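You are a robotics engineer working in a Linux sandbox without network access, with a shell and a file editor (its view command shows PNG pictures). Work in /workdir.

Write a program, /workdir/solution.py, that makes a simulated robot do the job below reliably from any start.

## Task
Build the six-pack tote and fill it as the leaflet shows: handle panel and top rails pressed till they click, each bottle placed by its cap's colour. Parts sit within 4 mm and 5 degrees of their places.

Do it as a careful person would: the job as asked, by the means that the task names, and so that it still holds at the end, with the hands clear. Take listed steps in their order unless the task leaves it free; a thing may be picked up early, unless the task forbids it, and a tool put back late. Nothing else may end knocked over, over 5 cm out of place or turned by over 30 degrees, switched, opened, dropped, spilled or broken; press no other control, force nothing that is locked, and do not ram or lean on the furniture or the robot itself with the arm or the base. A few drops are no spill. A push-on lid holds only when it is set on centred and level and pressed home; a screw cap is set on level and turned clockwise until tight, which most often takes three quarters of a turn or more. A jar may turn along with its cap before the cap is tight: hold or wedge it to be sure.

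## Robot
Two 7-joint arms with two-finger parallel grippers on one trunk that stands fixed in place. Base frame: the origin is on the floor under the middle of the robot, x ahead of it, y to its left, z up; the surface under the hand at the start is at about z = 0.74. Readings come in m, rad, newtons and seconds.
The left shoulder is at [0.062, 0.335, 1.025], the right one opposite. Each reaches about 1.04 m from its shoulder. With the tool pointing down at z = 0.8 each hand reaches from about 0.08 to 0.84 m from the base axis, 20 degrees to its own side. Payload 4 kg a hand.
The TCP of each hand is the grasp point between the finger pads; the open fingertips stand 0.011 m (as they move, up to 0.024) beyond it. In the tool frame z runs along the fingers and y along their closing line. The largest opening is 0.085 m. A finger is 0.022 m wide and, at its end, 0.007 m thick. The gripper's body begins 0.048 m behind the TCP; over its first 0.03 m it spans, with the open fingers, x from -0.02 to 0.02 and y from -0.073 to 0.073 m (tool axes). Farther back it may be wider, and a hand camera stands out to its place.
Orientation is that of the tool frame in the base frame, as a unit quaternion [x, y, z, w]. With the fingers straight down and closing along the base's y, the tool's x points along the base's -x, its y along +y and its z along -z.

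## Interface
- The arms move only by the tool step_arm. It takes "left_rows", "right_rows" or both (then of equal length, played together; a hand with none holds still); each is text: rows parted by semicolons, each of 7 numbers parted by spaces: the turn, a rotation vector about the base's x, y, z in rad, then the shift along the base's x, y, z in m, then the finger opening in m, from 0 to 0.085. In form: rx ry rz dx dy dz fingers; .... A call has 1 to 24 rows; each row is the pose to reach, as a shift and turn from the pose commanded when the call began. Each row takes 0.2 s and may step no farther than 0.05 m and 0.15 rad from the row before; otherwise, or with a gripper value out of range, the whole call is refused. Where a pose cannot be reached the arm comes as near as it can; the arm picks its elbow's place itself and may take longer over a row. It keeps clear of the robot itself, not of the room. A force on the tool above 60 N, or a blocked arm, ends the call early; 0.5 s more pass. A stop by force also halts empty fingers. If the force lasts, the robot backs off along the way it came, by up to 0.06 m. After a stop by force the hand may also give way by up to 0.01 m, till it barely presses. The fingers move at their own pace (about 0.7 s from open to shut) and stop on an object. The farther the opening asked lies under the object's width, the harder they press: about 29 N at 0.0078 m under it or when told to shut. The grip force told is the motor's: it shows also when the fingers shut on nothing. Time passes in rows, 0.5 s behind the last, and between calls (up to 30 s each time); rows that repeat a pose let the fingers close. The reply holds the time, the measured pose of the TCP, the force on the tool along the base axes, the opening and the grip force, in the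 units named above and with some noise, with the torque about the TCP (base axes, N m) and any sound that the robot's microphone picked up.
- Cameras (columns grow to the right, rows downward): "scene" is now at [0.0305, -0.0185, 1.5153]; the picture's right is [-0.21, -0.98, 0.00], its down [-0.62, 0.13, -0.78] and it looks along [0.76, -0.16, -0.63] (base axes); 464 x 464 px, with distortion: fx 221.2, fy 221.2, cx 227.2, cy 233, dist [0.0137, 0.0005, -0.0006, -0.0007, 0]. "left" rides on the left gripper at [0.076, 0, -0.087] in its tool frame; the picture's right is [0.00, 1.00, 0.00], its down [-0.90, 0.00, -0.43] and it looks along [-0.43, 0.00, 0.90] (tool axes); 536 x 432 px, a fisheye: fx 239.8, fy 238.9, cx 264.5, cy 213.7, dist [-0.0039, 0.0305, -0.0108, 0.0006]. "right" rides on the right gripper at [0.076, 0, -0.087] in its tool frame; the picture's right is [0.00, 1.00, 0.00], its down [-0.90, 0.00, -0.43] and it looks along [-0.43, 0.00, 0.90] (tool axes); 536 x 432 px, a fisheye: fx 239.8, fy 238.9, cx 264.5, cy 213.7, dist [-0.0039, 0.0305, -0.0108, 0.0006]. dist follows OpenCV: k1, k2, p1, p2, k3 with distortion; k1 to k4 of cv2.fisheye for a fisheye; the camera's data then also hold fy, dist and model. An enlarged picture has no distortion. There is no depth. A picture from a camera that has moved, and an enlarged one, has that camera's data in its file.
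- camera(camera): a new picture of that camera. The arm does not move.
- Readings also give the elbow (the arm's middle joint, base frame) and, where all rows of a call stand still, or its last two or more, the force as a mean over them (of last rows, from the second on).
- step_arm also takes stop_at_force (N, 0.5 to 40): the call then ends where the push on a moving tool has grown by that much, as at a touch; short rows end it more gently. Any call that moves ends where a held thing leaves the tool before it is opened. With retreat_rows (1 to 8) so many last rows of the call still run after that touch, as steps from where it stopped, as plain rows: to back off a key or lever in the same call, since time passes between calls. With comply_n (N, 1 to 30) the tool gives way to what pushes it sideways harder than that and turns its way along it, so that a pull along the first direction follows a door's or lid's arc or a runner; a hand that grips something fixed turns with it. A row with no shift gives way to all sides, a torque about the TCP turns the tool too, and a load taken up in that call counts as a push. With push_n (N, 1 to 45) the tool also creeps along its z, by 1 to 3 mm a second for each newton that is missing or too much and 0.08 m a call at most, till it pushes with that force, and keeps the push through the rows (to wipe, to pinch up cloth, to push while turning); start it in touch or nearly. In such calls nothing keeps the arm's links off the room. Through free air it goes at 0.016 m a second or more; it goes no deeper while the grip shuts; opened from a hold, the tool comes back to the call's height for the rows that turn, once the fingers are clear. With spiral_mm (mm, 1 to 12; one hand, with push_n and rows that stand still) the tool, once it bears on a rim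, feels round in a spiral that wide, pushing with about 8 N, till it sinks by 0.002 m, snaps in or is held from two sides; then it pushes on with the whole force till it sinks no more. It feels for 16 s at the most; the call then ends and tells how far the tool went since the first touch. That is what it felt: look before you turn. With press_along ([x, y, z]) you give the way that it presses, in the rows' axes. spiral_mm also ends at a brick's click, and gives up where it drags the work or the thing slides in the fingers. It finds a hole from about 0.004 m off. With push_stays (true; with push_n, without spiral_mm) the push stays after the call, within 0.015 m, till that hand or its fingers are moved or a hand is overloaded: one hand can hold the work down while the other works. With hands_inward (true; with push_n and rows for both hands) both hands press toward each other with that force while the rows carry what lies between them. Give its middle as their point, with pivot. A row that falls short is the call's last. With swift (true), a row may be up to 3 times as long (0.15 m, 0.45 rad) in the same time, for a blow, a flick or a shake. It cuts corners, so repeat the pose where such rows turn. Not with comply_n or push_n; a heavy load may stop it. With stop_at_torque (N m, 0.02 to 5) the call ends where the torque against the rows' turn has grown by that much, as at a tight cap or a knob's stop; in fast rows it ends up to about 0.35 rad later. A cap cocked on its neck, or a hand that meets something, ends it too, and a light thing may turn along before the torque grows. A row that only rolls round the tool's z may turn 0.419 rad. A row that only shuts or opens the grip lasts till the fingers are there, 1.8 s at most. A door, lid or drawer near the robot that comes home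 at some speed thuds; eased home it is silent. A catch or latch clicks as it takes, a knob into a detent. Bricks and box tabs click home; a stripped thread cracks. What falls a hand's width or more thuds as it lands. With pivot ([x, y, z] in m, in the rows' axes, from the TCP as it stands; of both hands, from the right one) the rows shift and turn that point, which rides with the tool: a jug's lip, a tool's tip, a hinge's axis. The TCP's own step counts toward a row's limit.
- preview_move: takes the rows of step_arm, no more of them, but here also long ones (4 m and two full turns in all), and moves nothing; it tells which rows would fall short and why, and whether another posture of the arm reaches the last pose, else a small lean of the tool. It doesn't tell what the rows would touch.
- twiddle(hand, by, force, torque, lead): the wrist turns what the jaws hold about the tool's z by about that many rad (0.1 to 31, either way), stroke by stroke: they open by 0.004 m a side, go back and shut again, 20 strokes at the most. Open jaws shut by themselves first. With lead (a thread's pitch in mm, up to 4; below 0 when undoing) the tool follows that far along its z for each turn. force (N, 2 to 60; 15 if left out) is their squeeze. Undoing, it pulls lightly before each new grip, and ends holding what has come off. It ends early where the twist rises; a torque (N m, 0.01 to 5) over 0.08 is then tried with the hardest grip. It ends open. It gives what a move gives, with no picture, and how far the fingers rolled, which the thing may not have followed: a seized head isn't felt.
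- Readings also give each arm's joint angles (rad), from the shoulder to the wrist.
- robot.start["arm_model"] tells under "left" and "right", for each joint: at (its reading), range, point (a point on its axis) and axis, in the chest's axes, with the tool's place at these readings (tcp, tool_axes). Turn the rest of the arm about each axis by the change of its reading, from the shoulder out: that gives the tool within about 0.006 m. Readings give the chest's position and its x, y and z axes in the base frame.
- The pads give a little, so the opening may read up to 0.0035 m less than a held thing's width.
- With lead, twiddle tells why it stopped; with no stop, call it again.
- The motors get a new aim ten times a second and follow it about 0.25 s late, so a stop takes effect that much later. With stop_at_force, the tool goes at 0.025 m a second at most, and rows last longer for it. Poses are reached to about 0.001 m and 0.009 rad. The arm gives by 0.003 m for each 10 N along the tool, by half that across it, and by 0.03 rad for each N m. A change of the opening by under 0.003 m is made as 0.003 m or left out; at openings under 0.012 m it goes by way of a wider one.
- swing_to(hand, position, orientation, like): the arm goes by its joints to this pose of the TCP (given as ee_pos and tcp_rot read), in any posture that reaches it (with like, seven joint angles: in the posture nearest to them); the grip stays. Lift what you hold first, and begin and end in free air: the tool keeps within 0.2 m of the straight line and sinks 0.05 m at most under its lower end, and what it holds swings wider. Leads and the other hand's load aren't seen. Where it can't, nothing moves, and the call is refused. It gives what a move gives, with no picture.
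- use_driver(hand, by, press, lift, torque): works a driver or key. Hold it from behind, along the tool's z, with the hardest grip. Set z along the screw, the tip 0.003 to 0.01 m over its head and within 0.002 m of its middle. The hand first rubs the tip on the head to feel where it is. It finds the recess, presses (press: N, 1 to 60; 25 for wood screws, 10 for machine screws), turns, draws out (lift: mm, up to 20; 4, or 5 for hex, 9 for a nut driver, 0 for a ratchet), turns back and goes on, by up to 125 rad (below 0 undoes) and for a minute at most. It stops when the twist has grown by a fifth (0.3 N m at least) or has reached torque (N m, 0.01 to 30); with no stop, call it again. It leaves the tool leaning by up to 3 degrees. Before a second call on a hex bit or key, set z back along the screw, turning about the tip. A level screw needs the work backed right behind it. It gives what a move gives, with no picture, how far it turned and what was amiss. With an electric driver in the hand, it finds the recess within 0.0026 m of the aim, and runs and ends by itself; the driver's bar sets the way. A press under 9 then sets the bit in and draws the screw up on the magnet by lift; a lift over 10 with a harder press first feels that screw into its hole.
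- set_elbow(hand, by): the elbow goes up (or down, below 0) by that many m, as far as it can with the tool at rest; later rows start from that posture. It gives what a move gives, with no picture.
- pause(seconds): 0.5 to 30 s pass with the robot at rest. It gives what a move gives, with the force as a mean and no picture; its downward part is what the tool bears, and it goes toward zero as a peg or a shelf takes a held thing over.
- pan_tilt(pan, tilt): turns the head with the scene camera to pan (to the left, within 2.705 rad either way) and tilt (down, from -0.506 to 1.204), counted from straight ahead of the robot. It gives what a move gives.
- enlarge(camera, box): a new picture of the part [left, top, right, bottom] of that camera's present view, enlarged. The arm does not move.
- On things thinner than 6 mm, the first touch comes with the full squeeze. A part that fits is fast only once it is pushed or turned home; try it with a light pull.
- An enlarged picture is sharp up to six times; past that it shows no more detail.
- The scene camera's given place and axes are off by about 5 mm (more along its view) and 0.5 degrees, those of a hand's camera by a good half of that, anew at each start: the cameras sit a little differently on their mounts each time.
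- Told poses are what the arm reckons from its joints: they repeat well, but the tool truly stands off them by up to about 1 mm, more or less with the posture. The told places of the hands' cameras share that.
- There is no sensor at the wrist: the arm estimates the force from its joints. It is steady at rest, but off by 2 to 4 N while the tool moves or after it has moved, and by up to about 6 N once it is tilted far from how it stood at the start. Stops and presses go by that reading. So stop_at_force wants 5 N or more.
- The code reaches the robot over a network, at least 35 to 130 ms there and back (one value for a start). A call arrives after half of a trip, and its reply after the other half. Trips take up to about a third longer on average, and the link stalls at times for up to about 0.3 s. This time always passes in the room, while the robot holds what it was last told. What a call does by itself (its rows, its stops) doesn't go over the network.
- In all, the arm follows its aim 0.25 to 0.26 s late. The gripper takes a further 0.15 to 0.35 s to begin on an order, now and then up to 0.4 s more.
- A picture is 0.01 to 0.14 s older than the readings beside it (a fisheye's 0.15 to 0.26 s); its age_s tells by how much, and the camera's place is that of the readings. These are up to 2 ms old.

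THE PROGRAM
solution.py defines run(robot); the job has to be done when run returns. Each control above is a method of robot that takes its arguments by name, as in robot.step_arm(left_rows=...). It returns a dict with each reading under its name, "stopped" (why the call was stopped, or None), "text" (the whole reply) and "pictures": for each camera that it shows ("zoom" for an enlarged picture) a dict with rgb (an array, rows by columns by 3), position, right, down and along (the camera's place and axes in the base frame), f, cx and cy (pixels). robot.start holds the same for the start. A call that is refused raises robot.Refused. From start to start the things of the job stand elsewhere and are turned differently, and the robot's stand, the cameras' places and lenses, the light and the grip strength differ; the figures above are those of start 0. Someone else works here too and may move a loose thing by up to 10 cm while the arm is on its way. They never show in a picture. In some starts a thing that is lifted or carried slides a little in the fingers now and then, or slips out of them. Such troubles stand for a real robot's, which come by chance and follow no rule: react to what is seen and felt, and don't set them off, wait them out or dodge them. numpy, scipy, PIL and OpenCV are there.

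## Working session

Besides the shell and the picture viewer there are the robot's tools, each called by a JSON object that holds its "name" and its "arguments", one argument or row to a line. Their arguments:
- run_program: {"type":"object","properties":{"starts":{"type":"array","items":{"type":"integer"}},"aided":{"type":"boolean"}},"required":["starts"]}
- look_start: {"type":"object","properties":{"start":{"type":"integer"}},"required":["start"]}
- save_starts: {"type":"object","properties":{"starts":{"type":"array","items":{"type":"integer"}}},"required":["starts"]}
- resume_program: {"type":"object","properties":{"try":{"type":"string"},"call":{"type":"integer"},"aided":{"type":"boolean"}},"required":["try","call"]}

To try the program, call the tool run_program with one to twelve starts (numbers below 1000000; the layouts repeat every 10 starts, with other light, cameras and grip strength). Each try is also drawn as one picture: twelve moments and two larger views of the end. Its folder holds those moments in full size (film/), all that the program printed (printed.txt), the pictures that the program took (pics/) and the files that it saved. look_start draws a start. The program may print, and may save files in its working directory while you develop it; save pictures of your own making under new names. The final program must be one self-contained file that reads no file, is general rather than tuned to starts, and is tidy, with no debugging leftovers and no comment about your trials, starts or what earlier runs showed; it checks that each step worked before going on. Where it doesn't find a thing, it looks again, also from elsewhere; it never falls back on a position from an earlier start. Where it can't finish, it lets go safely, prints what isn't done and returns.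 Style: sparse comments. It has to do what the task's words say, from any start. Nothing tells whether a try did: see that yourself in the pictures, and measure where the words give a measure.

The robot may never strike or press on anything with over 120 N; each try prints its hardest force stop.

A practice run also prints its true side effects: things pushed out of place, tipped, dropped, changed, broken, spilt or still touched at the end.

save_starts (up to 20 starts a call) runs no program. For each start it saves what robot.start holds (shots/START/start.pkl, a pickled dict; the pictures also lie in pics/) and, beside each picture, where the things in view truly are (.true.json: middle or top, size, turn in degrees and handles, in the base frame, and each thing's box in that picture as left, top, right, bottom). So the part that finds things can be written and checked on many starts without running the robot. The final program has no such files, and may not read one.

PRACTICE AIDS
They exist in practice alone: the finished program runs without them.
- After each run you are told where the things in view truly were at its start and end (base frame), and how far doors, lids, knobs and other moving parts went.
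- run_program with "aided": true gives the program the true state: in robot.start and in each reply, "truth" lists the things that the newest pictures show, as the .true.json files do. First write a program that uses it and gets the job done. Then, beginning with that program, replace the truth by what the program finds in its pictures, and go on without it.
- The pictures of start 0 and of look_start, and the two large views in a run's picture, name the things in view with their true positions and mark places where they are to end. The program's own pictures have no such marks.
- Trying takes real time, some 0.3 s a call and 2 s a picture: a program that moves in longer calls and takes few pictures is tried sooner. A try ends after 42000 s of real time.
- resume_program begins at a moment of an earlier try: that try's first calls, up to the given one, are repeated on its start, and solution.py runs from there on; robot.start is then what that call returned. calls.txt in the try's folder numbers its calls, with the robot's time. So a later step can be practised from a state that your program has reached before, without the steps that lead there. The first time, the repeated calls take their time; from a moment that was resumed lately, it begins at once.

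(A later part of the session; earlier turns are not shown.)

```bash
cd /workdir && cat src/c_vision.py src/d_arm.py
```

```text
# ---------------------------------------------------------------- pictures and edge fitting

# Each material's span of red over green, green over blue and brightness, as logarithms.
ANY = (-9, -8, 8, 9)
COLOURS = {"wood": ((0.0, 0.08, 0.7, 0.9), (0.1, 0.22, 0.9, 1.2), (2.8, 3.3, 8, 9)),
           "rack": ((0.08, 0.18, 0.7, 0.9), (0.0, 0.08, 0.5, 0.7), (2.0, 2.6, 4.5, 4.9)),
           "green": ((-9, -8, -0.3, -0.15), (0.0, 0.1, 8, 9), (1.8, 2.3, 4.6, 4.9)),
           "yellow": ((-0.1, 0.0, 0.3, 0.45), (0.5, 0.75, 8, 9), (3.0, 3.4, 8, 9)),
           "red": ((0.6, 0.85, 8, 9), (-0.4, -0.2, 0.3, 0.5), (2.6, 3.0, 8, 9)),
           "blue": ((-9, -8, -0.45, -0.3), (-9, -8, -0.28, -0.16), (2.8, 3.2, 8, 9)),
           "glass": ((-0.15, 0.0, 8, 9), ANY, (-9, -8, 3.5, 4.0)),
           "table": ((-0.45, -0.32, -0.1, -0.02), (-0.26, -0.18, 0.04, 0.12), (3.3, 3.8, 8, 9)),
           "paper": ((-0.04, 0.0, 0.16, 0.22), (-0.06, -0.02, 0.16, 0.24), (4.2, 4.5, 8, 9))}
CAPS = ("yellow", "red", "blue")


class View:
    """A picture with the place of its camera."""

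    def __init__(self, picture, camera, mount=np.zeros(6), white=np.ones(3), blockers=()):
        self.picture, self.camera, self.white, self.blockers = picture, camera, white, list(blockers)
        axes = np.array([picture["right"], picture["down"], picture["along"]]).T
        self.told = pose(picture["position"], Rotation.from_matrix(axes).as_matrix())
        self.T = nudged(self.told, mount)
        self.f = np.array([picture["f"], picture.get("fy", picture["f"])])
        self.centre = np.array([picture["cx"], picture["cy"]])
        self.image = cv2.GaussianBlur(picture["rgb"].astype(np.float32), (0, 0), 0.6)
        self.size = np.array(self.image.shape[1::-1])

    def pixels(self, local):
        x, y, z = np.moveaxis(local, -1, 0)
        model, k = self.picture.get("model"), self.picture.get("dist")
        if model == "fisheye":
            r = np.hypot(x, y) + 1e-12
            t = np.arctan2(r, z)
            scale = t * (1 + k[0] * t ** 2 + k[1] * t ** 4 + k[2] * t ** 6 + k[3] * t ** 8) / r
            scale = np.where(t < 1.05, scale, 1e3 / r)
        else:
            scale = 1 / np.maximum(z, 1e-4)
            if model == "radial":
                r2 = np.minimum((x * x + y * y) * scale ** 2, 9)
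                scale = scale * (1 + k[0] * r2 + k[1] * r2 ** 2)
        return np.stack([x * scale, y * scale], -1) * self.f + self.centre

    def project(self, points):
        return self.pixels(apply(inv(self.T), points))

    def rays(self, pixels):
        """Directions of the pixels of an enlarged picture."""
        xy = (np.asarray(pixels, float) - self.centre) / self.f
        return unit(np.concatenate([xy, np.ones_like(xy[..., :1])], -1) @ self.T[:3, :3].T)

    def inside(self, pixels, margin=3):
        return ((pixels > margin) & (pixels < self.size - 1 - margin)).all(-1)

    def colours(self, pixels, image=None):
        grid = pixels.reshape(len(pixels), -1, 2).astype(np.float32)
        image = self.image if image is None else image
        out = np.concatenate([cv2.remap(image, part, None, cv2.INTER_LINEAR, borderMode=cv2.BORDER_REPLICATE)
                              for part in np.array_split(grid, len(grid) // 30000 + 1)])
        return out.reshape(pixels.shape[:-1] + image.shape[2:])

    def likeness(self, rgb, colour):
        """From 0 to 1, how much these pixel values look like a material."""
        r, g, b = np.moveaxis(np.log(np.maximum(rgb, 0) / self.white + 4), -1, 0)
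        out = np.ones(rgb.shape[:-1], np.float32)
        for value, (rise, top, end, fall) in zip((r - g, g - b, (r + g + b) / 3), COLOURS.get(colour, ())):
            out *= np.clip(np.minimum((value - rise) / (top - rise), (fall - value) / (fall - end)), 0, 1)
        return out

    def cover(self, pieces):
        """The pixels on which these pieces lie."""
        mask = np.zeros(self.image.shape[:2], np.uint8)
        for shape, T in pieces:
            for corners in shape.corners:
                pixels = self.project(apply(T, corners))
                pixels = pixels[(np.abs(pixels) < 5000).all(1)]
                if len(pixels) > 2:
                    cv2.fillConvexPoly(mask, cv2.convexHull(pixels.round().astype(np.int32)), 1)
        return mask > 0


class Body:
    """Shapes that move as one, with a pose and how far that may be off."""

    def __init__(self, pieces, T, doubt=None):
        self.pieces = [(pieces, np.eye(4))] if isinstance(pieces, Shape) else pieces
        self.T, self.doubt = T.copy(), doubt
        self.support, self.seen, self.error = 0.0, 0, doubt

    def placed(self, T=None):
        return [(shape, (self.T if T is None else T) @ t) for shape, t in self.pieces]

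    def corners(self):
        return np.vstack([apply(T, shape.hull) for shape, T in self.placed()])


def outline_samples(shape, T, view, spacing):
    """Points on the edges of a shape that face the camera: place, direction, and the way into the shape."""
    eye = apply(inv(T), view.T[:3, 3])
    if shape.profile is not None:
        rows = []
        for (r0, z0), (r1, z1) in zip(shape.profile[:-1], shape.profile[1:]):
            slope = (r1 - r0) / (z1 - z0)
            for s in np.arange(0.5, (z1 - z0) / (5 * MM)) * 5 * MM:
                r, z = r0 + slope * s, z0 + s
                cosine = (r + slope * (eye[2] - z)) / np.hypot(eye[0], eye[1])
                if abs(cosine) < 0.97:
                    for a in np.arctan2(eye[1], eye[0]) + np.arccos(cosine) * np.array([-1, 1]):
                        out = np.array([np.cos(a), np.sin(a), 0])
                        rows.append([r * out + z * UP, unit(slope * out + UP), -out])
        for r, z in shape.profile:
            for a in np.arange(24) * np.pi / 12 if round(z / MM) in (0, BOTTLE_HEIGHT) else ():
                out = np.array([np.cos(a), np.sin(a), 0])
                if (out @ (eye - r * out) > 0) == (z == 0) and eye[2] > z + 0.03:
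                    rows.append([r * out + z * UP, np.cross(UP, out), -out])
        points, along, inward = np.array(rows).reshape(-1, 3, 3).transpose(1, 0, 2)
        return apply(T, points), along @ T[:3, :3].T, inward @ T[:3, :3].T
    a, b, first, second = np.array(shape.edges).transpose(1, 0, 2)
    sight = unit(eye - (a + b) / 2)
    facing = np.maximum((first * sight).sum(1), (second * sight).sum(1)) > 0.02
    a, b, inward = a[facing], b[facing], -unit(first + second)[facing]
    length = np.linalg.norm(view.project(apply(T, a)) - view.project(apply(T, b)), axis=1)
    count = np.minimum(np.minimum(length / spacing, np.linalg.norm(b - a, axis=1) / (2 * MM)) + 0.5, 40).astype(int)
    index = np.repeat(np.arange(len(a)), count)
    share = (np.arange(len(index)) - np.repeat(np.cumsum(count) - count, count) + 0.5) / count[index]
    points = a[index] + (0.03 + 0.94 * share[:, None]) * (b - a)[index]
    return apply(T, points), unit(b - a)[index] @ T[:3, :3].T, inward[index] @ T[:3, :3].T


class Edges:
    """The visible edge points of a body in a view, and the steps in the picture near each."""
    STEP, PEAKS = 0.5, 6

    def __init__(self, body, view, obstacles, reach, spacing):
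        found = [(*outline_samples(shape, T, view, spacing), shape.colour) for shape, T in body.placed()]
        points, along, inward = (np.vstack([f[i] for f in found]) for i in range(3))
        colour = np.concatenate([[str(f[3])] * len(f[0]) for f in found])
        eye = view.T[:3, 3]
        keep = view.inside(view.project(points), 5)
        keep[keep] = ~hidden(eye, points[keep] - 0.5 * MM * inward[keep], obstacles, -0.4 * MM)
        keep[keep] = ~hidden(eye, points[keep], view.blockers, 2.5 * MM)
        self.points, along, inward, colour = points[keep], along[keep], inward[keep], colour[keep]
        self.body, self.view, self.count = body, view, int(keep.sum())
        if not self.count:
            return
        self.pixels = view.project(self.points)
        tangent = unit(view.project(self.points + 1e-4 * along) - self.pixels)
        self.normal = tangent[:, ::-1] * (1, -1)
        self.normal *= np.where(((view.project(self.points + 1e-4 * inward) - self.pixels) * self.normal).sum(1) > 0,
                                -1, 1)[:, None]
        pull = np.stack([((view.project(self.points + 1e-5 * e) - self.pixels) * self.normal).sum(1) / 1e-5
                         for e in np.eye(3)], 1)
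        self.scale = np.linalg.norm(pull, axis=1) * MM
        self.by_body, self.by_view = self.lever(pull, body.T), -self.lever(pull, view.T)
        self.find_steps(tangent, colour, min(reach * np.median(self.scale) + 3, 45))

    def lever(self, pull, T):
        return np.c_[pull @ T[:3, :3], np.cross(self.points - T[:3, 3], pull) @ T[:3, :3]]

    def find_steps(self, tangent, colour, reach):
        marks = np.arange(-int(reach / self.STEP) - 4, int(reach / self.STEP) + 5) * self.STEP
        line = self.pixels[:, None] + marks[:, None] * self.normal[:, None]
        rgb = np.mean([self.view.colours(line + s * tangent[:, None]) for s in (-2, -1, 0, 1, 2)], 0)
        rise = np.linalg.norm(rgb[:, 2:] - rgb[:, :-2], axis=2)
        left, middle, right = rise[:, 2:-4], rise[:, 3:-3], rise[:, 4:-2]
        place = marks[4:-4] + self.STEP * (left - right) / np.minimum(2 * (left + right - 2 * middle), -1e-6)
        strength = np.maximum(middle / (rgb[:, 4:-4].mean(2) + 40) - 0.015, 0)
        strength = strength / (strength + 0.06) * ((middle > left) & (middle >= right))
        for name in set(colour):
            rows = colour == name
            strength[rows] *= 0.1 + 0.9 * np.maximum(self.view.likeness(rgb[rows, :-8], name),
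                                                     self.view.likeness(rgb[rows, 2:-6], name))
        best = np.argsort(-strength, axis=1)[:, :self.PEAKS]
        self.strength = np.take_along_axis(strength, best, 1)
        self.steps = np.where(self.strength > 0, np.take_along_axis(place, best, 1), 1e3)


def fit(views, bodies, others=(), reach=(4.0, 1.5, 1.0), view_doubt=None, spacing=7.0):
    """Moves the bodies (and, given a doubt, the cameras) till their edges lie on those in the views.

    Each entry of reach is one round and tells how far, in mm, it searches.
    """
    movers = list(bodies) + (list(views) if view_doubt is not None else [])
    doubt = np.concatenate([b.doubt for b in bodies] + [view_doubt] * (len(movers) - len(bodies)))
    first = [m.T.copy() for m in movers]
    rng = np.random.default_rng(0)
    for distance in reach:
        obstacles = [piece for b in bodies for piece in b.placed()] + list(others)
        sets = [Edges(b, v, obstacles, distance, spacing * (1.5 if distance > 3 else 1)) for v in views for b in bodies]
        sets = [e for e in sets if e.count]
        if not sets:
            break
        J = np.zeros((sum(e.count for e in sets), len(doubt)))
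        owner = np.concatenate([[bodies.index(e.body)] * e.count for e in sets])
        row = 0
        for e in sets:
            for mover, block in ((e.body, e.by_body), (e.view, e.by_view)):
                if mover in movers:
                    J[row:row + e.count, 6 * movers.index(mover):][:, :6] = block
            row += e.count
        J *= doubt
        steps, strength, scale = (np.concatenate([getattr(e, key) for e in sets]) for key in ("steps", "strength", "scale"))
        fine = np.hypot(0.6, 0.3 * scale)
        moved = np.concatenate([offset(a, m.T) for a, m in zip(first, movers)]) / doubt

        def score(x, blur):
            near = strength * np.exp(-0.5 * ((steps - (J @ x)[:, None]) / blur[:, None]) ** 2)
            return near.max(1).sum() - 2 * np.sum((x + moved) ** 2)

        def climb(x, blurs):
            for blur in blurs:
                for _ in range(3):
                    miss = steps - (J @ x)[:, None]
                    near = strength ** 2 * np.exp(-0.5 * (miss / blur[:, None]) ** 2)
                    near /= near.sum(1, keepdims=True) + 0.1
                    weight = 0.25 * near.sum(1) / blur ** 2
                    H = J.T @ (J * weight[:, None]) + np.eye(len(x))
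                    x = x + np.linalg.solve(H, J.T @ (0.25 * (near * miss).sum(1) / blur ** 2) - x - moved)
            return x, H

        wide = np.hypot(fine, 0.25 * distance * scale)
        starts = [np.zeros(len(doubt))]
        if distance > 2:
            guesses = rng.normal(size=(600, len(doubt)))
            guesses *= np.minimum(1, distance * rng.uniform(0.3, 1, 600) / np.abs(guesses @ J.T / scale).max(1))[:, None]
            starts += sorted(guesses, key=lambda x: -score(x, wide))[:8]
        results = [climb(x, (wide, (wide + fine) / 2, fine)) for x in starts] + [climb(starts[0], (fine, fine))]
        x, H = max(results, key=lambda r: score(r[0], fine))
        error = np.sqrt(np.diag(np.linalg.inv(H))) * doubt
        hit = (np.minimum(strength / 0.4, 1) * (np.abs(steps - (J @ x)[:, None]) < 1.5 * fine[:, None])).max(1)
        for i, mover in enumerate(movers):
            mover.T = nudged(mover.T, (x * doubt)[6 * i:6 * i + 6])
            if i < len(bodies):
                mover.seen, mover.error = int((owner == i).sum()), error[6 * i:6 * i + 6]
                mover.support = hit[owner == i].sum() / max(mover.seen, 1)
    return bodies


def stencil(pieces, view, count):
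    """Points that a view shows of some pieces, by colour, and a fringe of points beside them."""
    local = apply(inv(view.T), np.vstack([apply(T, shape.hull) for shape, T in pieces]))
    depth = local[:, 2].mean()
    across = local[:, :2] / np.maximum(local[:, 2:], 0.3 * depth) * depth
    low, high = across.min(0) - 0.015, across.max(0) + 0.015
    step = np.sqrt(np.prod(high - low) / 3000)
    u, v = np.meshgrid(np.arange(low[0], high[0], step), np.arange(low[1], high[1], step))
    eye, through = view.T[:3, 3], apply(view.T, np.c_[u.ravel(), v.ravel(), np.full(u.size, depth)])
    share, which = cast(eye, through, pieces)
    on = which >= 0
    distance = cv2.distanceTransform((~on).reshape(u.shape).astype(np.uint8), cv2.DIST_L2, 3).ravel() * step
    rng = np.random.default_rng(0)
    picks, fringe = rng.permutation(np.flatnonzero(on))[:count], (distance > 0.003) & (distance < 0.012)
    colours = np.array([str(shape.colour) for shape, _ in pieces])[which[picks]]
    points = eye + share[picks, None] * (through[picks] - eye)
    return {c: points[colours == c] for c in sorted(set(colours)) if c in COLOURS}, rng.permutation(through[fringe])[:count // 2]


def search(body, view, places, yaws, others=()):
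    """Slides and turns a body to where its colours best match the view; tells how well, from 0 to 1."""
    names = {shape.colour for shape, _ in body.pieces} & set(COLOURS)
    sharp = {c: view.likeness(view.image, c) for c in names}
    sharp["fringe"] = np.max([sharp[c] for c in names - {"table"}], 0)
    unknown = view.cover(list(others) + view.blockers)
    for image in sharp.values():
        image[unknown] = 0.2
    per_metre = view.f[0] / np.linalg.norm(body.T[:3, 3] - view.T[:3, 3])
    lying = flat(0, 0, 0, -yaw_of(body.T)) @ pose(body.T[2, 3] * UP, body.T[:3, :3])

    def best(places, yaws, blur, count, keep):
        maps = {c: np.pad(cv2.GaussianBlur(m, (0, 0), blur * per_metre), 1) for c, m in sharp.items()}
        middle, found = places.mean(0), []
        moves = (np.c_[places - middle, np.zeros(len(places))] @ view.T[:3, :3]).astype(np.float32)

        def total(points, colour):
            local = apply(inv(view.T), points).astype(np.float32) + moves[:, None]
            return view.colours(view.pixels(local) + 1, maps[colour]).sum(1)

        for yaw in yaws:
            T = flat(*middle, 0, yaw) @ lying
            inner, fringe = stencil([(shape, T @ t) for shape, t in body.pieces], view, count)
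            scores = sum(total(p, c) for c, p in inner.items()) / sum(map(len, inner.values()))
            scores = scores - 0.5 * total(fringe, "fringe") / len(fringe)
            found += [(scores[i], places[i], yaw) for i in np.argsort(-scores)[:keep]]
        return sorted(found, key=lambda f: -f[0])

    def distinct(found, count, distance, angle):
        leads = []
        for _, place, yaw in found:
            if all(np.linalg.norm(place - p) > distance or abs(wrap(yaw - a)) > angle for p, a in leads):
                leads.append((place, yaw))
                if len(leads) == count:
                    break
        return leads

    def refine(place, yaw):
        for step in (0.007, 0.005, 0.002):
            turns = np.arange(-2, 3) * step * 450 if len(yaws) > 1 else np.zeros(1)
            score, place, yaw = best(grid(place, 3 * step, step), yaw + turns, step / 2, 400, 1)[0]
        return score, place, yaw

    spots = distinct(best(places, yaws[::2], 0.009, 120, 60), 3, 0.07, 360)
    leads = sorted((f for place, _ in spots for f in best(grid(place, 0.048, 0.008), yaws, 0.005, 200, 3)), key=lambda f: -f[0])
    score, place, yaw = max((refine(*lead) for lead in distinct(leads, 4, 0.02, 10)), key=lambda f: f[0])
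    body.T = flat(*place, 0, yaw) @ lying
    return score


def grid(middle, reach, step):
    marks = np.arange(-round(reach / step), round(reach / step) + 1) * step
    return np.array(list(product(marks, marks))) + middle[:2]


# ---------------------------------------------------------------- arms

WIDE = 0.085
LONGEST, SHORTEST = 0.725, 0.33


def rod(a, b, radius):
    """A body from a to b that stands in for a link of an arm."""
    along = unit(b - a)
    side = unit(np.cross(along, [0.3, 0.5, 0.81]))
    ring = [radius * (np.cos(t) * side + np.sin(t) * np.cross(along, side)) for t in np.arange(6) * np.pi / 3]
    ends = (a - 0.7 * radius * along, b + 0.7 * radius * along)
    return Shape().solid([(end + r) / MM for end in ends for r in ring]), np.eye(4)


class Arm:
    def __init__(self, robot, name):
        self.robot, self.name = robot, name
        self.side = 1 if name == "left" else -1
        model, chest = robot.start["arm_model"][name], np.array(robot.start["chest position"])
        self.at, self.limits = np.array(model["at"]), np.array(model["range"])
        self.points, self.axes = np.array(model["point"]) + chest, unit(np.array(model["axis"]))
        self.tool = pose(np.array(model["tcp"]) + chest, np.array(model["tool_axes"]).T)
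        self.shoulder = self.points[1]
        self.hand_length = np.linalg.norm(self.points[5] - self.tool[:3, 3])
        self.opening, self.heard = WIDE, []
        self.load = self.hold = None
        self.rest = pose((0.4, 0.6 * self.side, 1.15), pointing(35 * self.side, 20))
        self.read(robot.start)
        self.aim = self.T

    def read(self, reply):
        def get(key):
            return np.array(reply[f"{self.name}_{key}"], float)

        self.T = pose(get("ee_pos"), Rotation.from_quat(get("tcp_rot")).as_matrix())
        self.q, self.force, self.elbow = get("joint angles"), get("ft_force"), get("elbow")
        self.width, self.squeeze = float(get("gripper_width")), float(get("grasp_force"))
        if self.load:
            self.load.T = self.T @ self.hold
        self.heard += [line for line in reply["text"].lower().splitlines() if "sound" in line or "heard" in line]
        return reply

    def forward(self, q):
        M, points, axes = np.eye(4), [], []
        for point, axis, angle in zip(self.points, self.axes, q - self.at):
            points.append(apply(M, point))
            axes.append(M[:3, :3] @ axis)
            R = cv2.Rodrigues(axis * angle)[0]
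            M = M @ pose(point - R @ point, R)
        return M @ self.tool, np.array(points), np.array(axes)

    def wrist(self, T):
        return T[:3, 3] - self.hand_length * T[:3, 2]

    def slack(self, T):
        """How far inside its reach the arm stays at this tool pose."""
        distance = np.linalg.norm(self.wrist(T) - self.shoulder)
        return min(LONGEST - distance, distance - SHORTEST, (160 - abs(self.twist(T))) * 3 * MM)

    def posture(self, T):
        """Joint angles for a tool pose with the elbow up and the wrist not wound."""
        out = self.wrist(T) - self.shoulder
        q = np.array([-self.side * np.arctan2(out[1], out[0]), 0.5, 0, 1.4, 0, 0.9, 0])
        for _ in range(80):
            now, points, axes = self.forward(q)
            miss = np.r_[T[:3, 3] - now[:3, 3], 0.3 * Rotation.from_matrix(T[:3, :3] @ now[:3, :3].T).as_rotvec(), -0.3 * q[2]]
            J = np.vstack([np.cross(axes, now[:3, 3] - points).T, 0.3 * axes.T, 0.3 * np.eye(7)[2]])
            step = J.T @ np.linalg.solve(J @ J.T + 1e-3 * np.eye(7), miss)
            q = np.clip(q + step / max(1, np.abs(step).max() / 0.3), self.limits[:, 0] + 0.05, self.limits[:, 1] - 0.05)
        return q

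    def pieces(self):
        return hand_at(self.T, self.width) + [rod(self.shoulder, self.elbow, 0.055), rod(self.elbow, self.wrist(self.T), 0.055)]

    def bearing(self, point):
        out = point - self.shoulder
        return np.arctan2(out[1], out[0]) / DEG

    def twist(self, T):
        """How far the hand is turned from heading straight away from the shoulder."""
        return wrap(np.arctan2(T[0, 1], -T[1, 1]) / DEG - self.bearing(self.wrist(T)))

    def way(self, A, B, shares):
        """Poses on the line from A to B, turning the way round that the wrist allows."""
        a, b = (self.bearing(self.wrist(T)) + self.twist(T) for T in (A, B))
        A, B = pose(A[:3, 3], turn("z", -a) @ A[:3, :3]), pose(B[:3, 3], turn("z", -b) @ B[:3, :3])
        steps = [(between(A, B, s), a + s * (b - a)) for s in shares]
        return [pose(T[:3, 3], turn("z", heading) @ T[:3, :3]) for T, heading in steps]

    def length(self, A, B):
        """The length of a move, with three radians counted as a metre."""
        steps = self.way(A, B, np.linspace(0, 1, 5))
        return max(apart(A, B)[0] * MM, sum(apart(a, b)[1] for a, b in zip(steps, steps[1:])) * DEG / 3)

    def send(self, poses, **options):
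        """One call through these poses; tells why it stopped, if it did."""
        rows = [[*Rotation.from_matrix(T[:3, :3] @ self.aim[:3, :3].T).as_rotvec(), *(T[:3, 3] - self.aim[:3, 3]),
                 self.opening] for T in poses]
        text = "; ".join(" ".join(f"{x:.5f}" for x in row) for row in rows)
        reply = self.read(self.robot.step_arm(**{self.name + "_rows": text}, **options))
        stopped = reply["stopped"] or ("out of reach" if "out of reach" in reply["text"] else None)
        self.aim = self.T if stopped or "push_n" in options else poses[-1]
        return stopped

    def move(self, *targets, speed=0.04, **options):
        """Goes straight from target to target, easing in and out; speed is in m a row."""
        poses, last = [], self.aim
        for target in targets:
            count = int(self.length(last, target) / speed + 0.999)
            steps = np.ones(max(count, 1)) if count < 3 else np.r_[0.5, np.ones(count - 1), 0.5]
            poses += self.way(last, target, np.cumsum(steps) / steps.sum())
            last = target
        for part in np.array_split(np.array(poses), (len(poses) + 21) // 22):
            stopped = self.send(part, **options)
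            if stopped:
                return stopped

    def settle(self, target, tolerance=0.3, tries=4):
        """Trims the aim till the measured pose is the target."""
        for _ in range(tries):
            distance, angle = apart(self.T, target)
            if distance < tolerance and angle < 0.6 * tolerance:
                break
            self.move(nudged(self.aim, offset(self.T, target)))

    def grip(self, opening):
        self.opening = opening
        self.send([self.aim] * 2)
        return self.width

    def swing(self, T):
        quat = Rotation.from_matrix(T[:3, :3]).as_quat()
        self.read(self.robot.swing_to(hand=self.name, position=T[:3, 3].tolist(), orientation=quat.tolist(),
                                      like=self.posture(T).tolist()))
        self.aim = self.T
```

```bash
cd /workdir && cat src/e_eyes.py src/f_plan.py src/g_bench.py
```

```text
# ---------------------------------------------------------------- cameras

class Eyes:
    def __init__(self, robot, arms):
        self.robot, self.arms = robot, arms
        self.lens = {name: View(picture, name) for name, picture in robot.start["pictures"].items()}
        self.riding = {name: inv(arm.T) @ self.lens[name].told for name, arm in arms.items()}
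        self.mount = {name: np.zeros(6) for name in self.lens}
        self.white = {name: np.ones(3) for name in self.lens}

    def place(self, camera):
        told = self.arms[camera].T @ self.riding[camera] if camera in self.arms else self.lens[camera].told
        return nudged(told, self.mount[camera])

    def look(self, camera, points=None, margin=0.01):
        """A new picture, enlarged round the points if there are any."""
        lens, box = self.lens[camera], None
        if points is not None:
            local = apply(inv(self.place(camera)), points)
            pixels = lens.pixels(local)
            pixels = pixels[lens.inside(pixels, -20)]
            if len(pixels) > 1:
                rim = margin * lens.f[0] / np.median(np.linalg.norm(local, axis=1))
                size = np.clip(((np.ptp(pixels, axis=0) + 2 * rim) / lens.size).max(), 1 / 6, 1) * lens.size
                corner = np.clip((pixels.min(0) + pixels.max(0) - size) / 2, 0, lens.size - size)
                if camera == "scene" or size[0] < 0.62 * lens.size[0]:
                    box = [int(x) for x in (*corner, *(corner + size))]
        if box:
            picture = self.robot.enlarge(camera=camera, box=box)["pictures"]["zoom"]
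        else:
            picture = self.robot.camera(camera=camera)["pictures"][camera]
            self.lens[camera] = View(picture, camera)
        blockers = [piece for name, arm in self.arms.items() for piece in arm.pieces()
                    if name != camera or piece[0] is not CAMERA]
        return View(picture, camera, self.mount[camera], self.white[camera], blockers)

    def balance(self, view, points):
        """Evens out a camera's brightness and colour cast by the table top under these points."""
        pixels = view.project(points)
        rgb = view.colours(pixels[view.inside(pixels)])
        rgb = rgb[(rgb[:, 2] > 1.05 * rgb[:, 0]) & (rgb[:, 2] > 40)]
        if len(rgb) > 30:
            gain = np.median(rgb, 0) / (96, 118, 127)
            view.white = self.white[view.camera] = gain.mean() * np.clip(gain / gain.mean(), 0.85, 1.15)

    def calibrate(self, sightings, T):
        """Finds how the cameras sit, and the pose of a body near T, from fits of it in single views."""
        cameras = sorted({view.camera for view, _ in sightings})
        doubt = np.concatenate([spread(30, 30, 0.6, 0.05, 0.05, 5)] + [
            spread(5, 5, 9, 0.6, 0.6, 0.6) if c == "scene" else spread(2, 2, 5, 0.3, 0.3, 0.3) for c in cameras])

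        def misses(x):
            nudges = (x * doubt).reshape(-1, 6)
            return np.concatenate([x] + [
                offset(nudged(T, nudges[0]), nudged(view.told, nudges[1 + cameras.index(view.camera)]) @ inv(view.T) @ body.T)
                / np.hypot(body.error, spread(0.4, 0.4, 0.4, 0.1, 0.1, 0.1)) for view, body in sightings])

        nudges = (least_squares(misses, np.zeros(len(doubt)), loss="soft_l1", f_scale=2).x * doubt).reshape(-1, 6)
        self.mount.update(zip(cameras, nudges[1:]))
        return nudged(T, nudges[0])


# ---------------------------------------------------------------- the things of the job, grasps and routes

class Kind:
    """A sort of part: its thickness, the top edge by which it is taken, and how far above its seat it first meets the tote."""

    def __init__(self, name, pieces, thickness, top, half_edge, entry):
        self.name, self.pieces = name, pieces
        self.thickness, self.top, self.half_edge, self.entry = (x * MM for x in (thickness, top, half_edge, entry))


END_PANEL = Kind("end panel", END, 12, WALL, 84, TONGUE)
CROSS_DIVIDER = Kind("divider", DIVIDER, 6, 70, 60, TONGUE)
HANDLE_PANEL = Kind("handle panel", HANDLE, 8, 205, 48, WALL)
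PLAIN = Kind("plain slat", PLAIN_SLAT, 6, SLAT_HEIGHT, 48, WALL)
NAMED = Kind("name slat", NAME_SLAT, 6, SLAT_HEIGHT, 48, WALL)
TOP_RAIL = Kind("top rail", RAIL, 20, RAIL_HEIGHT, 48, 9)
BOTTLES = {c: Kind(c + "-capped bottle", bottle_pieces(c), 26, BOTTLE_HEIGHT, 0, WALL) for c in CAPS}
PAD = np.array(list(product(np.linspace(-9, 9, 5), [0], np.linspace(-12, 22, 9)))) * MM


class Thing(Body):
    """Something on the table; base is the thing that it stands in, and seat its place in the tote."""

    def __init__(self, name, pieces, T, kind=None, base=None):
        super().__init__(pieces, T)
        self.name, self.kind, self.base, self.seat = name, kind, base, None

    @property
    def round(self):
        return self.kind in BOTTLES.values()


def part(kind, T, base=None):
    return Thing(kind.name, kind.pieces, T, kind, base)


def together(things, doubt=None):
    """One body made of several, in the frame of the first."""
    back = inv(things[0].T)
    return Body([(shape, back @ T) for thing in things for shape, T in thing.placed()], things[0].T, doubt)


def put(things, T):
    """Moves things as one till the first is at T."""
    change = T @ inv(things[0].T)
    for thing in things:
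        thing.T = change @ thing.T


def pieces_of(things):
    return [piece for thing in things for piece in thing.placed()]


def grasps(thing):
    """Tool poses on a thing, in its frame, each with a mark for how well it holds."""
    kind = thing.kind
    if thing.round:
        return [(pose((0, 0, z * MM), pointing(heading, lean)), 1 - abs(lean - 45) / 60 - (z - 194) / 60)
                for heading, (lean, z) in product(range(0, 360, 15), ((60, 196), (50, 194), (40, 192), (25, 214), (10, 216)))]
    found = []
    for heading, lean, along, above in product((0, 180), (0, 7, 14, 21, 30, 40, 50), np.linspace(-1, 1, 13) * kind.half_edge,
                                               np.array([-10, -2, 5, 9, 13, 16]) * MM):
        T = pose((along, 0, kind.top + above), pointing(heading, lean))
        hold = thing.pieces[0][0].holds(apply(T, PAD)).mean()
        if hold > 0.13:
            found.append((T, 2 * min(hold, 0.55) - 6 * abs(along) - lean / 250))
    return found


def openings(thing):
    """How wide the fingers stand to take a thing, to hold it and to let it go."""
    return thing.kind.thickness + np.array((24, 0, 14) if thing.round else (12, 0, 6)) * MM


def room_at(T, widths, obstacles, most):
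    return min(gap(hand_at(T, width), obstacles, most) for width in widths)


def backed(T, distance):
    return shifted(T, -distance * T[:3, 2])


class Plan:
    """Which arm takes a thing, by which grasp, and to which pose."""

    def __init__(self, mark, arm, thing, grasp, goal):
        self.mark, self.arm, self.thing, self.grasp, self.goal = mark, arm, thing, grasp, goal


def choose(arms, thing, goals, rise, around, around_goal=None):
    """The best plan to bring a thing to one of the goals, arriving from rise above it; None if there is none."""
    wide, shut, loose = openings(thing)
    around_goal = around if around_goal is None else around_goal
    options = []
    for arm, (grasp, mark) in product(arms, grasps(thing)):
        T = thing.T @ grasp
        slack = min(arm.slack(T), arm.slack(shifted(T, 0.02 * UP)))
        for goal in goals if slack > 0 else ():
            G = goal @ grasp
            least = min(slack, arm.slack(G), arm.slack(shifted(G, rise * UP)))
            if least > 0:
                twist = (abs(arm.twist(T)) + abs(arm.twist(G))) / 300
                options.append(Plan(mark + 15 * min(least, 0.04) - twist + 0.5 * (arm.side * (T[1, 3] + 0.16) > 0),
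                                    arm, thing, grasp, goal))
    best, plenty, at_start = None, 8 * MM, {}
    for plan in sorted(options, key=lambda p: -p.mark)[:1500]:
        if best and plan.mark < best.mark:
            break
        T, G = thing.T @ plan.grasp, plan.goal @ plan.grasp
        if id(plan.grasp) not in at_start:
            fits = gap(hand_at(T, wide), thing.placed(), plenty) > 3 * MM
            at_start[id(plan.grasp)] = room_at(T, (wide, shut), around, plenty) if fits else 0
        first = at_start[id(plan.grasp)]
        if first > 1.5 * MM:
            second = room_at(G, (loose, shut), around_goal, plenty)
            plan.room = (first, second)
            plan.mark -= sum(2.5 * (1 - room / plenty) ** 2 for room in plan.room)
            if second > 1.5 * MM and (not best or plan.mark > best.mark):
                best = plan
    return best


def route(arm, goal, obstacles, plenty=0.02):
    """Poses by which an arm gets to a goal with room for its hand and its load; None if there is no way."""
    def room(T):
        load = arm.load.placed(T @ arm.hold) if arm.load else []
        return gap(hand_at(T, max(arm.opening, arm.width)) + load, obstacles, plenty)

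    def spare(stops, floor):
        least = plenty
        legs = [arm.way(A, B, np.linspace(0, 1, int(arm.length(A, B) / 0.02) + 2)[1:]) for A, B in zip(stops, stops[1:])]
        poses = [T for leg in legs for T in leg]
        if min(arm.slack(T) for T in poses) < reach:
            return -1
        for i in np.random.default_rng(0).permutation(len(poses)):
            T = poses[i]
            allowed = min(tight + 0.1 * np.linalg.norm((T - end)[:2, 3]) for tight, end in ends)
            least = min(least, room(T) + max(plenty - allowed, 0))
            if least <= floor:
                break
        return least

    def over(T, height, pull):
        T = pose((*T[:2, 3], max(height, T[2, 3])), T[:3, :3])
        for _ in range(15):
            if arm.slack(T) > 0.005:
                break
            T = shifted(T, 0.01 * pull)
        return T

    start, reach = arm.aim, min(-2 * MM, arm.slack(arm.aim) - 2 * MM)
    ends = [(room(T), T) for T in (start, goal)]
    low = min(start[2, 3], goal[2, 3])
    ways = [[goal]]
    for height, pull in product(low + np.arange(0, 0.45, 0.04), (0, -30 * arm.side, 30 * arm.side)):
        A, B = (over(T, height, turn("z", pull) @ (-1, 0, 0)) for T in (start, goal))
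        middle = arm.way(A, B, [0.5])[0]
        ways += [[A, B, goal], [A, over(shifted(middle, (-0.08, 0, 0)), height, -np.eye(3)[0]), B, goal]][:1 + (pull == 0)]
    best, most = None, 0.002
    for stops in ways:
        stops = [B for A, B in zip([start] + stops, stops) if B is goal or apart(A, B)[0] > 1]
        least = spare([start] + stops, most)
        if least > most:
            best, most = stops, least
            if least > 0.85 * plenty:
                break
    return best


# ---------------------------------------------------------------- knowing where things are

ON_TABLE = spread(5, 5, 0.5, 0.1, 0.1, 3)
IN_RACK = spread(3, 0.7, 0.4, 0.6, 0.2, 0.4)
CAMERA_DOUBT = spread(0.6, 0.6, 0.8, 0.12, 0.12, 0.12)


class Bench:
    def __init__(self, robot):
        self.robot = robot
        self.arms = {name: Arm(robot, name) for name in HANDS}
        self.eyes = Eyes(robot, self.arms)
        self.things, self.height = [], 0.74

    def family(self, thing):
        root = thing.base or thing
        return [root] + [t for t in self.things if t.base is root]

    def around(self, *but):
        """The table and everything on it or held over it, but for these things."""
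        return pieces_of(t for t in self.things if t not in but) + [(self.table, flat(0, 0, self.height))]

    def other(self, arm):
        return next(a for a in self.arms.values() if a is not arm)

    def on_table(self, points, margin):
        return np.array([cv2.pointPolygonTest(self.rim, (float(p[0]), float(p[1])), True) > margin for p in points])

    def travel(self, arm, goal, speed=0.04):
        other = self.other(arm)
        stops = route(arm, goal, self.around(arm.load) + other.pieces())
        if not stops and apart(other.aim, other.rest)[0] > 5:
            self.travel(other, other.rest)
            stops = route(arm, goal, self.around(arm.load) + other.pieces())
        if not stops:
            raise Trouble(f"the {arm.name} arm has no free way")
        stopped = arm.move(*stops, speed=speed)
        distance, angle = apart(arm.T, goal)
        if stopped or distance > 4 or angle > 2:
            arm.aim = arm.T
            raise Trouble(f"the {arm.name} arm did not arrive: {stopped}")

    def park(self, arm):
        if apart(arm.aim, arm.rest)[0] > 5:
            self.travel(arm, arm.rest)

    def find_table(self):
        view = self.eyes.look("scene")
        places = grid(np.array([0.8, 0]), 0.96, 0.012)
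        points = np.c_[places, np.full(len(places), self.height)][np.abs(places[:, 0] - 0.8) < 0.5]
        self.eyes.balance(view, points)
        pixels = view.project(points)
        blue = (view.likeness(view.colours(pixels), "table") > 0.5) & view.inside(pixels)
        mask = cv2.morphologyEx(blue.reshape(-1, 161).astype(np.uint8), cv2.MORPH_OPEN, np.ones((3, 3)))
        count, labels, stats, _ = cv2.connectedComponentsWithStats(cv2.dilate(mask, np.ones((5, 5))))
        if count < 2:
            raise Trouble("the table is not in view")
        top = points[(labels * mask).ravel() == 1 + stats[1:, cv2.CC_STAT_AREA].argmax()]
        self.rim = cv2.boxPoints(cv2.minAreaRect(top[:, :2].astype(np.float32)))
        self.table = Shape().solid([(*corner / MM, z) for corner in self.rim for z in (-40, 0)])
        self.top = points[self.on_table(points, 0.01)]

    def overview(self):
        corners = apply(flat(0, 0, self.height), self.table.hull)
        return self.eyes.look("scene", np.vstack([corners, corners + 0.15 * UP]))

    def seek(self, things, view, places, others):
        """Searches a view for things that move as one; tells how well they match."""
        body = Body(LEAFLET_FOOT, things[0].T) if things[0].pieces is LEAFLET else together(things)
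        period = 1 if things[0].round else 360 if len(things) > 1 else 84 if body.pieces is LEAFLET_FOOT else 180
        yaws = yaw_of(body.T) + np.arange(-period / 2, period / 2, 6) + (period == 1) / 2
        match = search(body, view, places, yaws, others)
        put(things, body.T)
        return match

    def measure(self, things, views, doubt=ON_TABLE, reach=(6, 2, 1.2)):
        """Fits things that move as one; tells what share of their edges is found."""
        body = together(things, doubt * (1, 1, 1, 1, 1, 0.001) if things[0].round else doubt)
        fit(views, [body], self.around(*things), reach, CAMERA_DOUBT if len(views) > 1 else None)
        if body.support > 0.4:
            put(things, body.T)
        return body.support * (body.seen > 15)

    def locate(self, thing):
        """Finds a thing afresh with the scene camera, near where it last was."""
        things = self.family(thing)
        corners = together(things).corners()
        view = self.eyes.look("scene", corners, 0.04)
        if self.measure(things, [view], reach=(12, 4, 1.5)) > (0.5 if thing.round else 0.6):
            return True
        places, before = grid(things[0].T[:3, 3], 0.132, 0.012), things[0].T
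        match = self.seek(things, self.eyes.look("scene", corners, 0.14), places[self.on_table(places, 0)], self.around(*things)[:-1])
        if match > 0.3 and self.measure(things, [self.eyes.look("scene", together(things).corners(), 0.02)]) > 0.45:
            return True
        put(things, before)
        return False

    def survey(self):
        for arm in self.arms.values():
            arm.send([shifted(arm.aim, s * ((0.42, 0.3 * arm.side, 1.15) - arm.aim[:3, 3])) for s in np.linspace(0, 1, 15)[1:]])
            arm.swing(arm.rest)
        self.find_table()
        x, y, z = self.top.mean(0) - self.eyes.place("scene")[:3, 3]
        self.robot.pan_tilt(pan=np.arctan2(y, x), tilt=np.arctan2(-z, np.hypot(x, y)))
        self.find_table()

        def rack(name, shape, kinds, pitch, foot):
            base = Thing(name, shape, level)
            return [base] + [part(kind, level @ flat(0, (i - (len(kinds) - 1) / 2) * pitch, foot, 0), base)
                             for i, kind in enumerate(kinds)]

        level = flat(*self.top.mean(0))
        self.floor = Thing("floor", FLOOR, shifted(level, FLOOR_HEIGHT * MM * UP))
        self.leaflet = Thing("leaflet", LEAFLET, level)
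        groups = [[self.floor], [self.leaflet],
                  rack("panel rack", PANEL_RACK, [CROSS_DIVIDER] * 2 + [END_PANEL] * 2 + [HANDLE_PANEL], 0.038, 0.018),
                  rack("slat rack", SLAT_RACK, [PLAIN] * 2 + [NAMED] * 2 + [PLAIN] * 2, 0.034, 0.006)]
        groups += [[part(kind, level)] for kind in 2 * list(BOTTLES.values()) + 2 * [TOP_RAIL]]
        view = self.overview()
        taken = self.top[view.likeness(view.colours(view.project(self.top)), "table") < 0.5, :2]
        for things in groups:
            match = self.seek(things, view, taken, pieces_of(self.things))
            note("found", things[0].name, round(match, 2), things[0].T)
            if match < 0.3:
                raise Trouble(f"a {things[0].name} is not to be seen")
            self.things += things
        self.floor.T = self.floor.T @ flat(0, 0, 0, wrap(yaw_of(self.floor.T), 180) - yaw_of(self.floor.T))
        self.calibrate()
        for things in groups:
            if not self.locate(things[0]):
                note("unsure", things[0].name)

    def calibrate(self):
        """Looks at the floor from several sides to learn how the cameras sit on their mounts."""
        sightings = []

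        def sight(view):
            self.eyes.balance(view, self.top)
            body = Body(FLOOR, self.floor.T, spread(10, 10, 8, 1, 1, 2))
            fit([view], [body], self.around(self.floor), (20, 6, 2, 1.2))
            note("sight", view.camera, body.support, body.seen, body.T)
            if body.support > 0.6 and body.seen > 40:
                sightings.append((view, body))

        sight(self.eyes.look("scene", self.floor.corners(), 0.03))
        seen_from = self.eyes.place("scene")
        for arm in self.arms.values():
            for heading, lean, height in ((0, 50, 0.13), (-95 * arm.side, 25, 0.17), (-20 * arm.side, 10, 0.17)):
                T = backed(pose(self.floor.T[:3, 3], pointing(heading, lean)), height)
                while arm.slack(T) < 0.02:
                    T = shifted(T, -0.01 * unit((arm.wrist(T) - arm.shoulder) * (1, 1, 0)))
                while gap(hand_at(T, WIDE), self.around(), 0.04) < 0.035:
                    T = shifted(T, (-0.005, 0, 0.01))
                self.travel(arm, T)
                sight(self.eyes.look(arm.name))
            self.park(arm)
        if any(sum(view.camera == name for view, _ in sightings) < 2 for name in HANDS):
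            raise Trouble("the hand cameras do not find the floor")
        T = self.eyes.calibrate(sightings, self.floor.T)
        self.height = T[2, 3] - FLOOR_HEIGHT * MM
        change = self.eyes.place("scene") @ inv(seen_from)
        for thing in self.things:
            if not thing.base:
                to = change @ thing.T
                put(self.family(thing), flat(*to[:2, 3], self.height, yaw_of(to)))
        self.rim = apply(change, np.c_[self.rim, np.full(4, self.height)])[:, :2].astype(np.float32)
        self.floor.T = flat(*T[:3, 3], yaw_of(T))
        note("calibrated", self.floor.T, *[np.r_[m[:3] / MM, m[3:] / DEG] for m in self.eyes.mount.values()])

    def read_leaflet(self):
        """The cap colours of the plan from above, far row first, each row from the left."""
        for _ in range(3):
            spots = apply(self.leaflet.T @ LEANING, [(x * MM, 0, z * MM) for z in (61.6, 30.2) for x in (-97.5, -125.7, -154)])
            view = self.eyes.look("scene", spots, 0.04)
            maps = np.dstack([cv2.GaussianBlur(view.likeness(view.image, c), (0, 0), 2) for c in CAPS])
            shifts = grid(np.zeros(2), 30, 2)
            marks = view.colours(view.project(spots) + shifts[:, None], maps)
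            marks = marks[marks.max(2).sum(1).argmax()]
            colours = [CAPS[i] for i in marks.argmax(1)]
            note("leaflet", colours, marks.max(1))
            if marks.max(1).min() > 0.3 and sorted(colours) == sorted(2 * CAPS):
                return colours
            self.locate(self.leaflet)
        raise Trouble("the leaflet cannot be read")
```

```bash
cd /workdir && cat dev/head.py dev/build.sh dev/ex6.py dev/rep.py dev/q.py dev/mont.py; nproc; free -g
```

```text
# ---- dev only
import pickle as _pk, time as _time, traceback as _tb
np.set_printoptions(precision=2, suppress=True, linewidth=220)
class Recorder:
    def __init__(self, robot):
        self._r, self.start, self.Refused, self.log, self.t = robot, robot.start, robot.Refused, [], 0
    def __getattr__(self, name):
        def call(**kw):
            r = getattr(self._r, name)(**kw)
            self.t = r.get('t', self.t)
            slim = dict(r); slim['pictures'] = {k: {a: b for a, b in p.items() if a != 'rgb'} for k, p in (r.get('pictures') or {}).items()}
            self.log.append((name, kw, slim))
            if r.get('stopped'): note('STOP', name, r['stopped'][:110])
            extra = [l for l in r['text'].splitlines() if name not in ('camera', 'enlarge') and not l.startswith(('t:', 'left_', 'right_', 'chest', 'head pan', 'stopped', 'left joints allow', 'right joints allow'))]
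            if extra: note('TEXT', ' / '.join(extra)[:300])
            return r
        return call
    def save(self):
        _pk.dump(dict(start=self.start, log=self.log), open('log.pkl', 'wb'))
_rec, _out = [None], [None]
def _fmt(x):
    if isinstance(x, np.ndarray) and x.shape == (4, 4):
        return '[%.1f %.1f %.1f|%.2f %.2f %.2f]' % (*(x[:3, 3] / MM), *Rotation.from_matrix(x[:3, :3]).as_euler('xyz', degrees=True))
    if isinstance(x, (float, np.floating)): return '%.2f' % x
    return str(x)
def note(*a):
    r = _rec[0]
    print('%4d %4.0f' % ((len(r.log), r.t) if r else (0, 0)), *map(_fmt, a), file=_out[0], flush=True)
def run(robot):
    rec = _rec[0] = Recorder(robot); _out[0] = open('notes.txt', 'w')
    try: main(rec)
    except Exception: note(_tb.format_exc()); print(_tb.format_exc()[-200:])
    finally: rec.save(); _out[0].close()
#!/bin/sh
cd /workdir; cat src/[a-y]_*.py dev/head.py "$@" > solution.py; python3 -m pyflakes solution.py 2>/dev/null; python3 -c "import ast;ast.parse(open('solution.py').read())"
def main(robot):
    b = Bench(robot); b.survey(); b.read_leaflet()
    for t in b.things: note(t.name, t.T)
    _pk.dump(dict(things=[(t.name, t.T, b.things.index(t.base) if t.base else None) for t in b.things], rim=b.rim, height=b.height), open('world.pkl', 'wb'))
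    R = b.arms['right']
    def drag(thing, goal, top, lean, side):
        G = pose((0, 0, top), pointing(side, lean)); G = shifted(G, -apply(pose(R=G[:3, :3]), (-0.011, 0, 0.011)))
        b.travel(R, shifted(thing.T @ G, .06 * UP)); v = b.eyes.look('right'); note('m', b.measure([thing], [v]), thing.T)
        R.move(shifted(thing.T @ G, .006 * UP)); f = R.force
        note(R.move(shifted(R.aim, -.012 * UP), speed=.001, stop_at_force=6), (R.T - thing.T @ G)[:3, 3] / MM, R.force - f)
        R.move(shifted(R.aim, -.0015 * UP)); note((R.T - thing.T @ G)[:3, 3] / MM, R.force - f)
        T = goal @ inv(thing.T) @ R.aim; note(R.move(T, speed=.008), (R.T - goal @ G)[:3, 3] / MM, R.force - f)
        R.move(shifted(R.aim, .06 * UP)); thing.T = goal; v = b.eyes.look('right')
        note('goal', goal); note('got', b.measure([thing], [v], spread(20, 20, .5, .1, .1, 10), (25, 8, 3, 1.2)), thing.T)
    front, far = sorted([t for t in b.things if t.kind is TOP_RAIL], key=lambda t: t.T[0, 3])
    d = b.floor.T[0, 3] - .084 - front.corners()[:, 0].max() - .005
    drag(b.floor, flat(b.floor.T[0, 3] - d, b.floor.T[1, 3], b.floor.T[2, 3], 0), 0, 25, 0)
    side = 90 if abs(wrap(yaw_of(far.T) + 90)) < 90 else -90
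    drag(far, shifted(far.T, (-.05, 0, 0)) @ flat(0, 0, 0, -25), .012, 42, side)
    b.park(R)
# replay harness: exec(open('dev/rep.py').read()); robot=Replay('runs/..'); then call job code
exec(open('/workdir/dev/off.py').read())
exec(open('/workdir/dev/head.py').read())
import os
class Done(BaseException): pass
class Replay:
    class Refused(Exception): pass
    def __init__(self,folder,upto=1e9):
        d=pickle.load(open(folder+'/log.pkl','rb')); self.start,self.all=d['start'],d['log']; self.log=[]; self.t=0; self.upto=upto
        self.files=[f for f in sorted(glob.glob(folder+'/pics/*.png'),key=lambda f:int(os.path.basename(f).split('_')[0])) if not os.path.basename(f).startswith('000')]
        k=0; self.file_of={}
        for i,(n,kw,r) in enumerate(self.all):
            for c in r['pictures']:
                self.file_of[i,c]=self.files[k] if k<len(self.files) else None; k+=1
        _rec[0]=self
    def pic(self,i):
        c,p=list(self.all[i][2]['pictures'].items())[0]; return dict(p,rgb=cv2.imread(self.file_of[i,c])[...,::-1].copy())
    def __getattr__(self,name):
        def call(**kw):
            i=len(self.log)
            if i>=min(len(self.all),self.upto): raise Done()
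            n,k,r=self.all[i]
            if n!=name: print('DIVERGED at',i,n,name); raise Done()
            self.log.append(n); self.t=r.get('t',self.t); r=dict(r); r['pictures']={c:self.pic(i) for c in r['pictures']}
            return r
        return call
FITS=[]
_fit=fit
def fit(views,bodies,others=(),*a,**k):
    pre=[b.T.copy() for b in bodies]; vpre=[v.T.copy() for v in views]; r=_fit(views,bodies,others,*a,**k)
    FITS.append(dict(call=len(_rec[0].log),views=views,bodies=[Body(b.pieces,b.T,b.doubt) for b in bodies],pre=pre,vpre=vpre,others=list(others),a=a,k=k,support=[(round(float(b.support),2),b.seen) for b in bodies])); del FITS[:-14]
    return r
def drawfit(f,s=2):
    return [draw(v,f['bodies'],f['others'],s,1/v.white.mean()) for v in f['views']]
exec(open('/workdir/dev/rep.py').read())
import sys
r=Replay(sys.argv[1]); lo,hi=int(sys.argv[2]),int(sys.argv[3])
arms={h:Arm(r,h) for h in HANDS}
for i,(n,kw,rep) in enumerate(r.all):
    if lo<=i+1<=hi and n in('step_arm','swing_to','set_elbow'):
        h=kw.get('hand') or ('left' if 'left_rows' in kw else 'right'); a=arms[h]; a.read(rep)
        z=a.T[:3,2]; rows=kw.get(h+'_rows','').count(';')+1
        print(i+1,n[:5],h[0],rows,(a.T[:3,3]/MM).round().astype(int),'h%.0f l%.0f'%(np.arctan2(a.T[0,1],-a.T[1,1])/DEG,np.arccos(-z[2])/DEG),'q',a.q.round(2),'el',a.elbow.round(2),'nom',a.posture(a.T).round(1)[4:])
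import sys,pickle,cv2,numpy as np
def mont(ims,out,cols=2,size=700):
    t=[]
    for im in ims:
        s=size/max(im.shape[:2]); im=cv2.resize(im,None,fx=s,fy=s,interpolation=cv2.INTER_CUBIC if s>1 else cv2.INTER_AREA)
        t.append(im)
    H=max(i.shape[0] for i in t); W=max(i.shape[1] for i in t)
    t=[cv2.copyMakeBorder(i,0,H-i.shape[0],0,W-i.shape[1],cv2.BORDER_CONSTANT) for i in t]
    while len(t)%cols: t.append(t[0]*0)
    cv2.imwrite(out,np.vstack([np.hstack(t[i:i+cols]) for i in range(0,len(t),cols)]))
def load(n):
    if n.endswith('.png') or n.endswith('.jpg'): return cv2.imread(n)
    return np.ascontiguousarray(pickle.load(open(n+'.pkl','rb'))['pic']['rgb'][...,::-1])
if __name__=='__main__':
    mont([load(n) for n in sys.argv[4:]],sys.argv[1],int(sys.argv[2]),int(sys.argv[3]))
2
               total        used        free      shared  buff/cache   available
Mem:               3           0           3           0           0           3
Swap:              0           0           0
```

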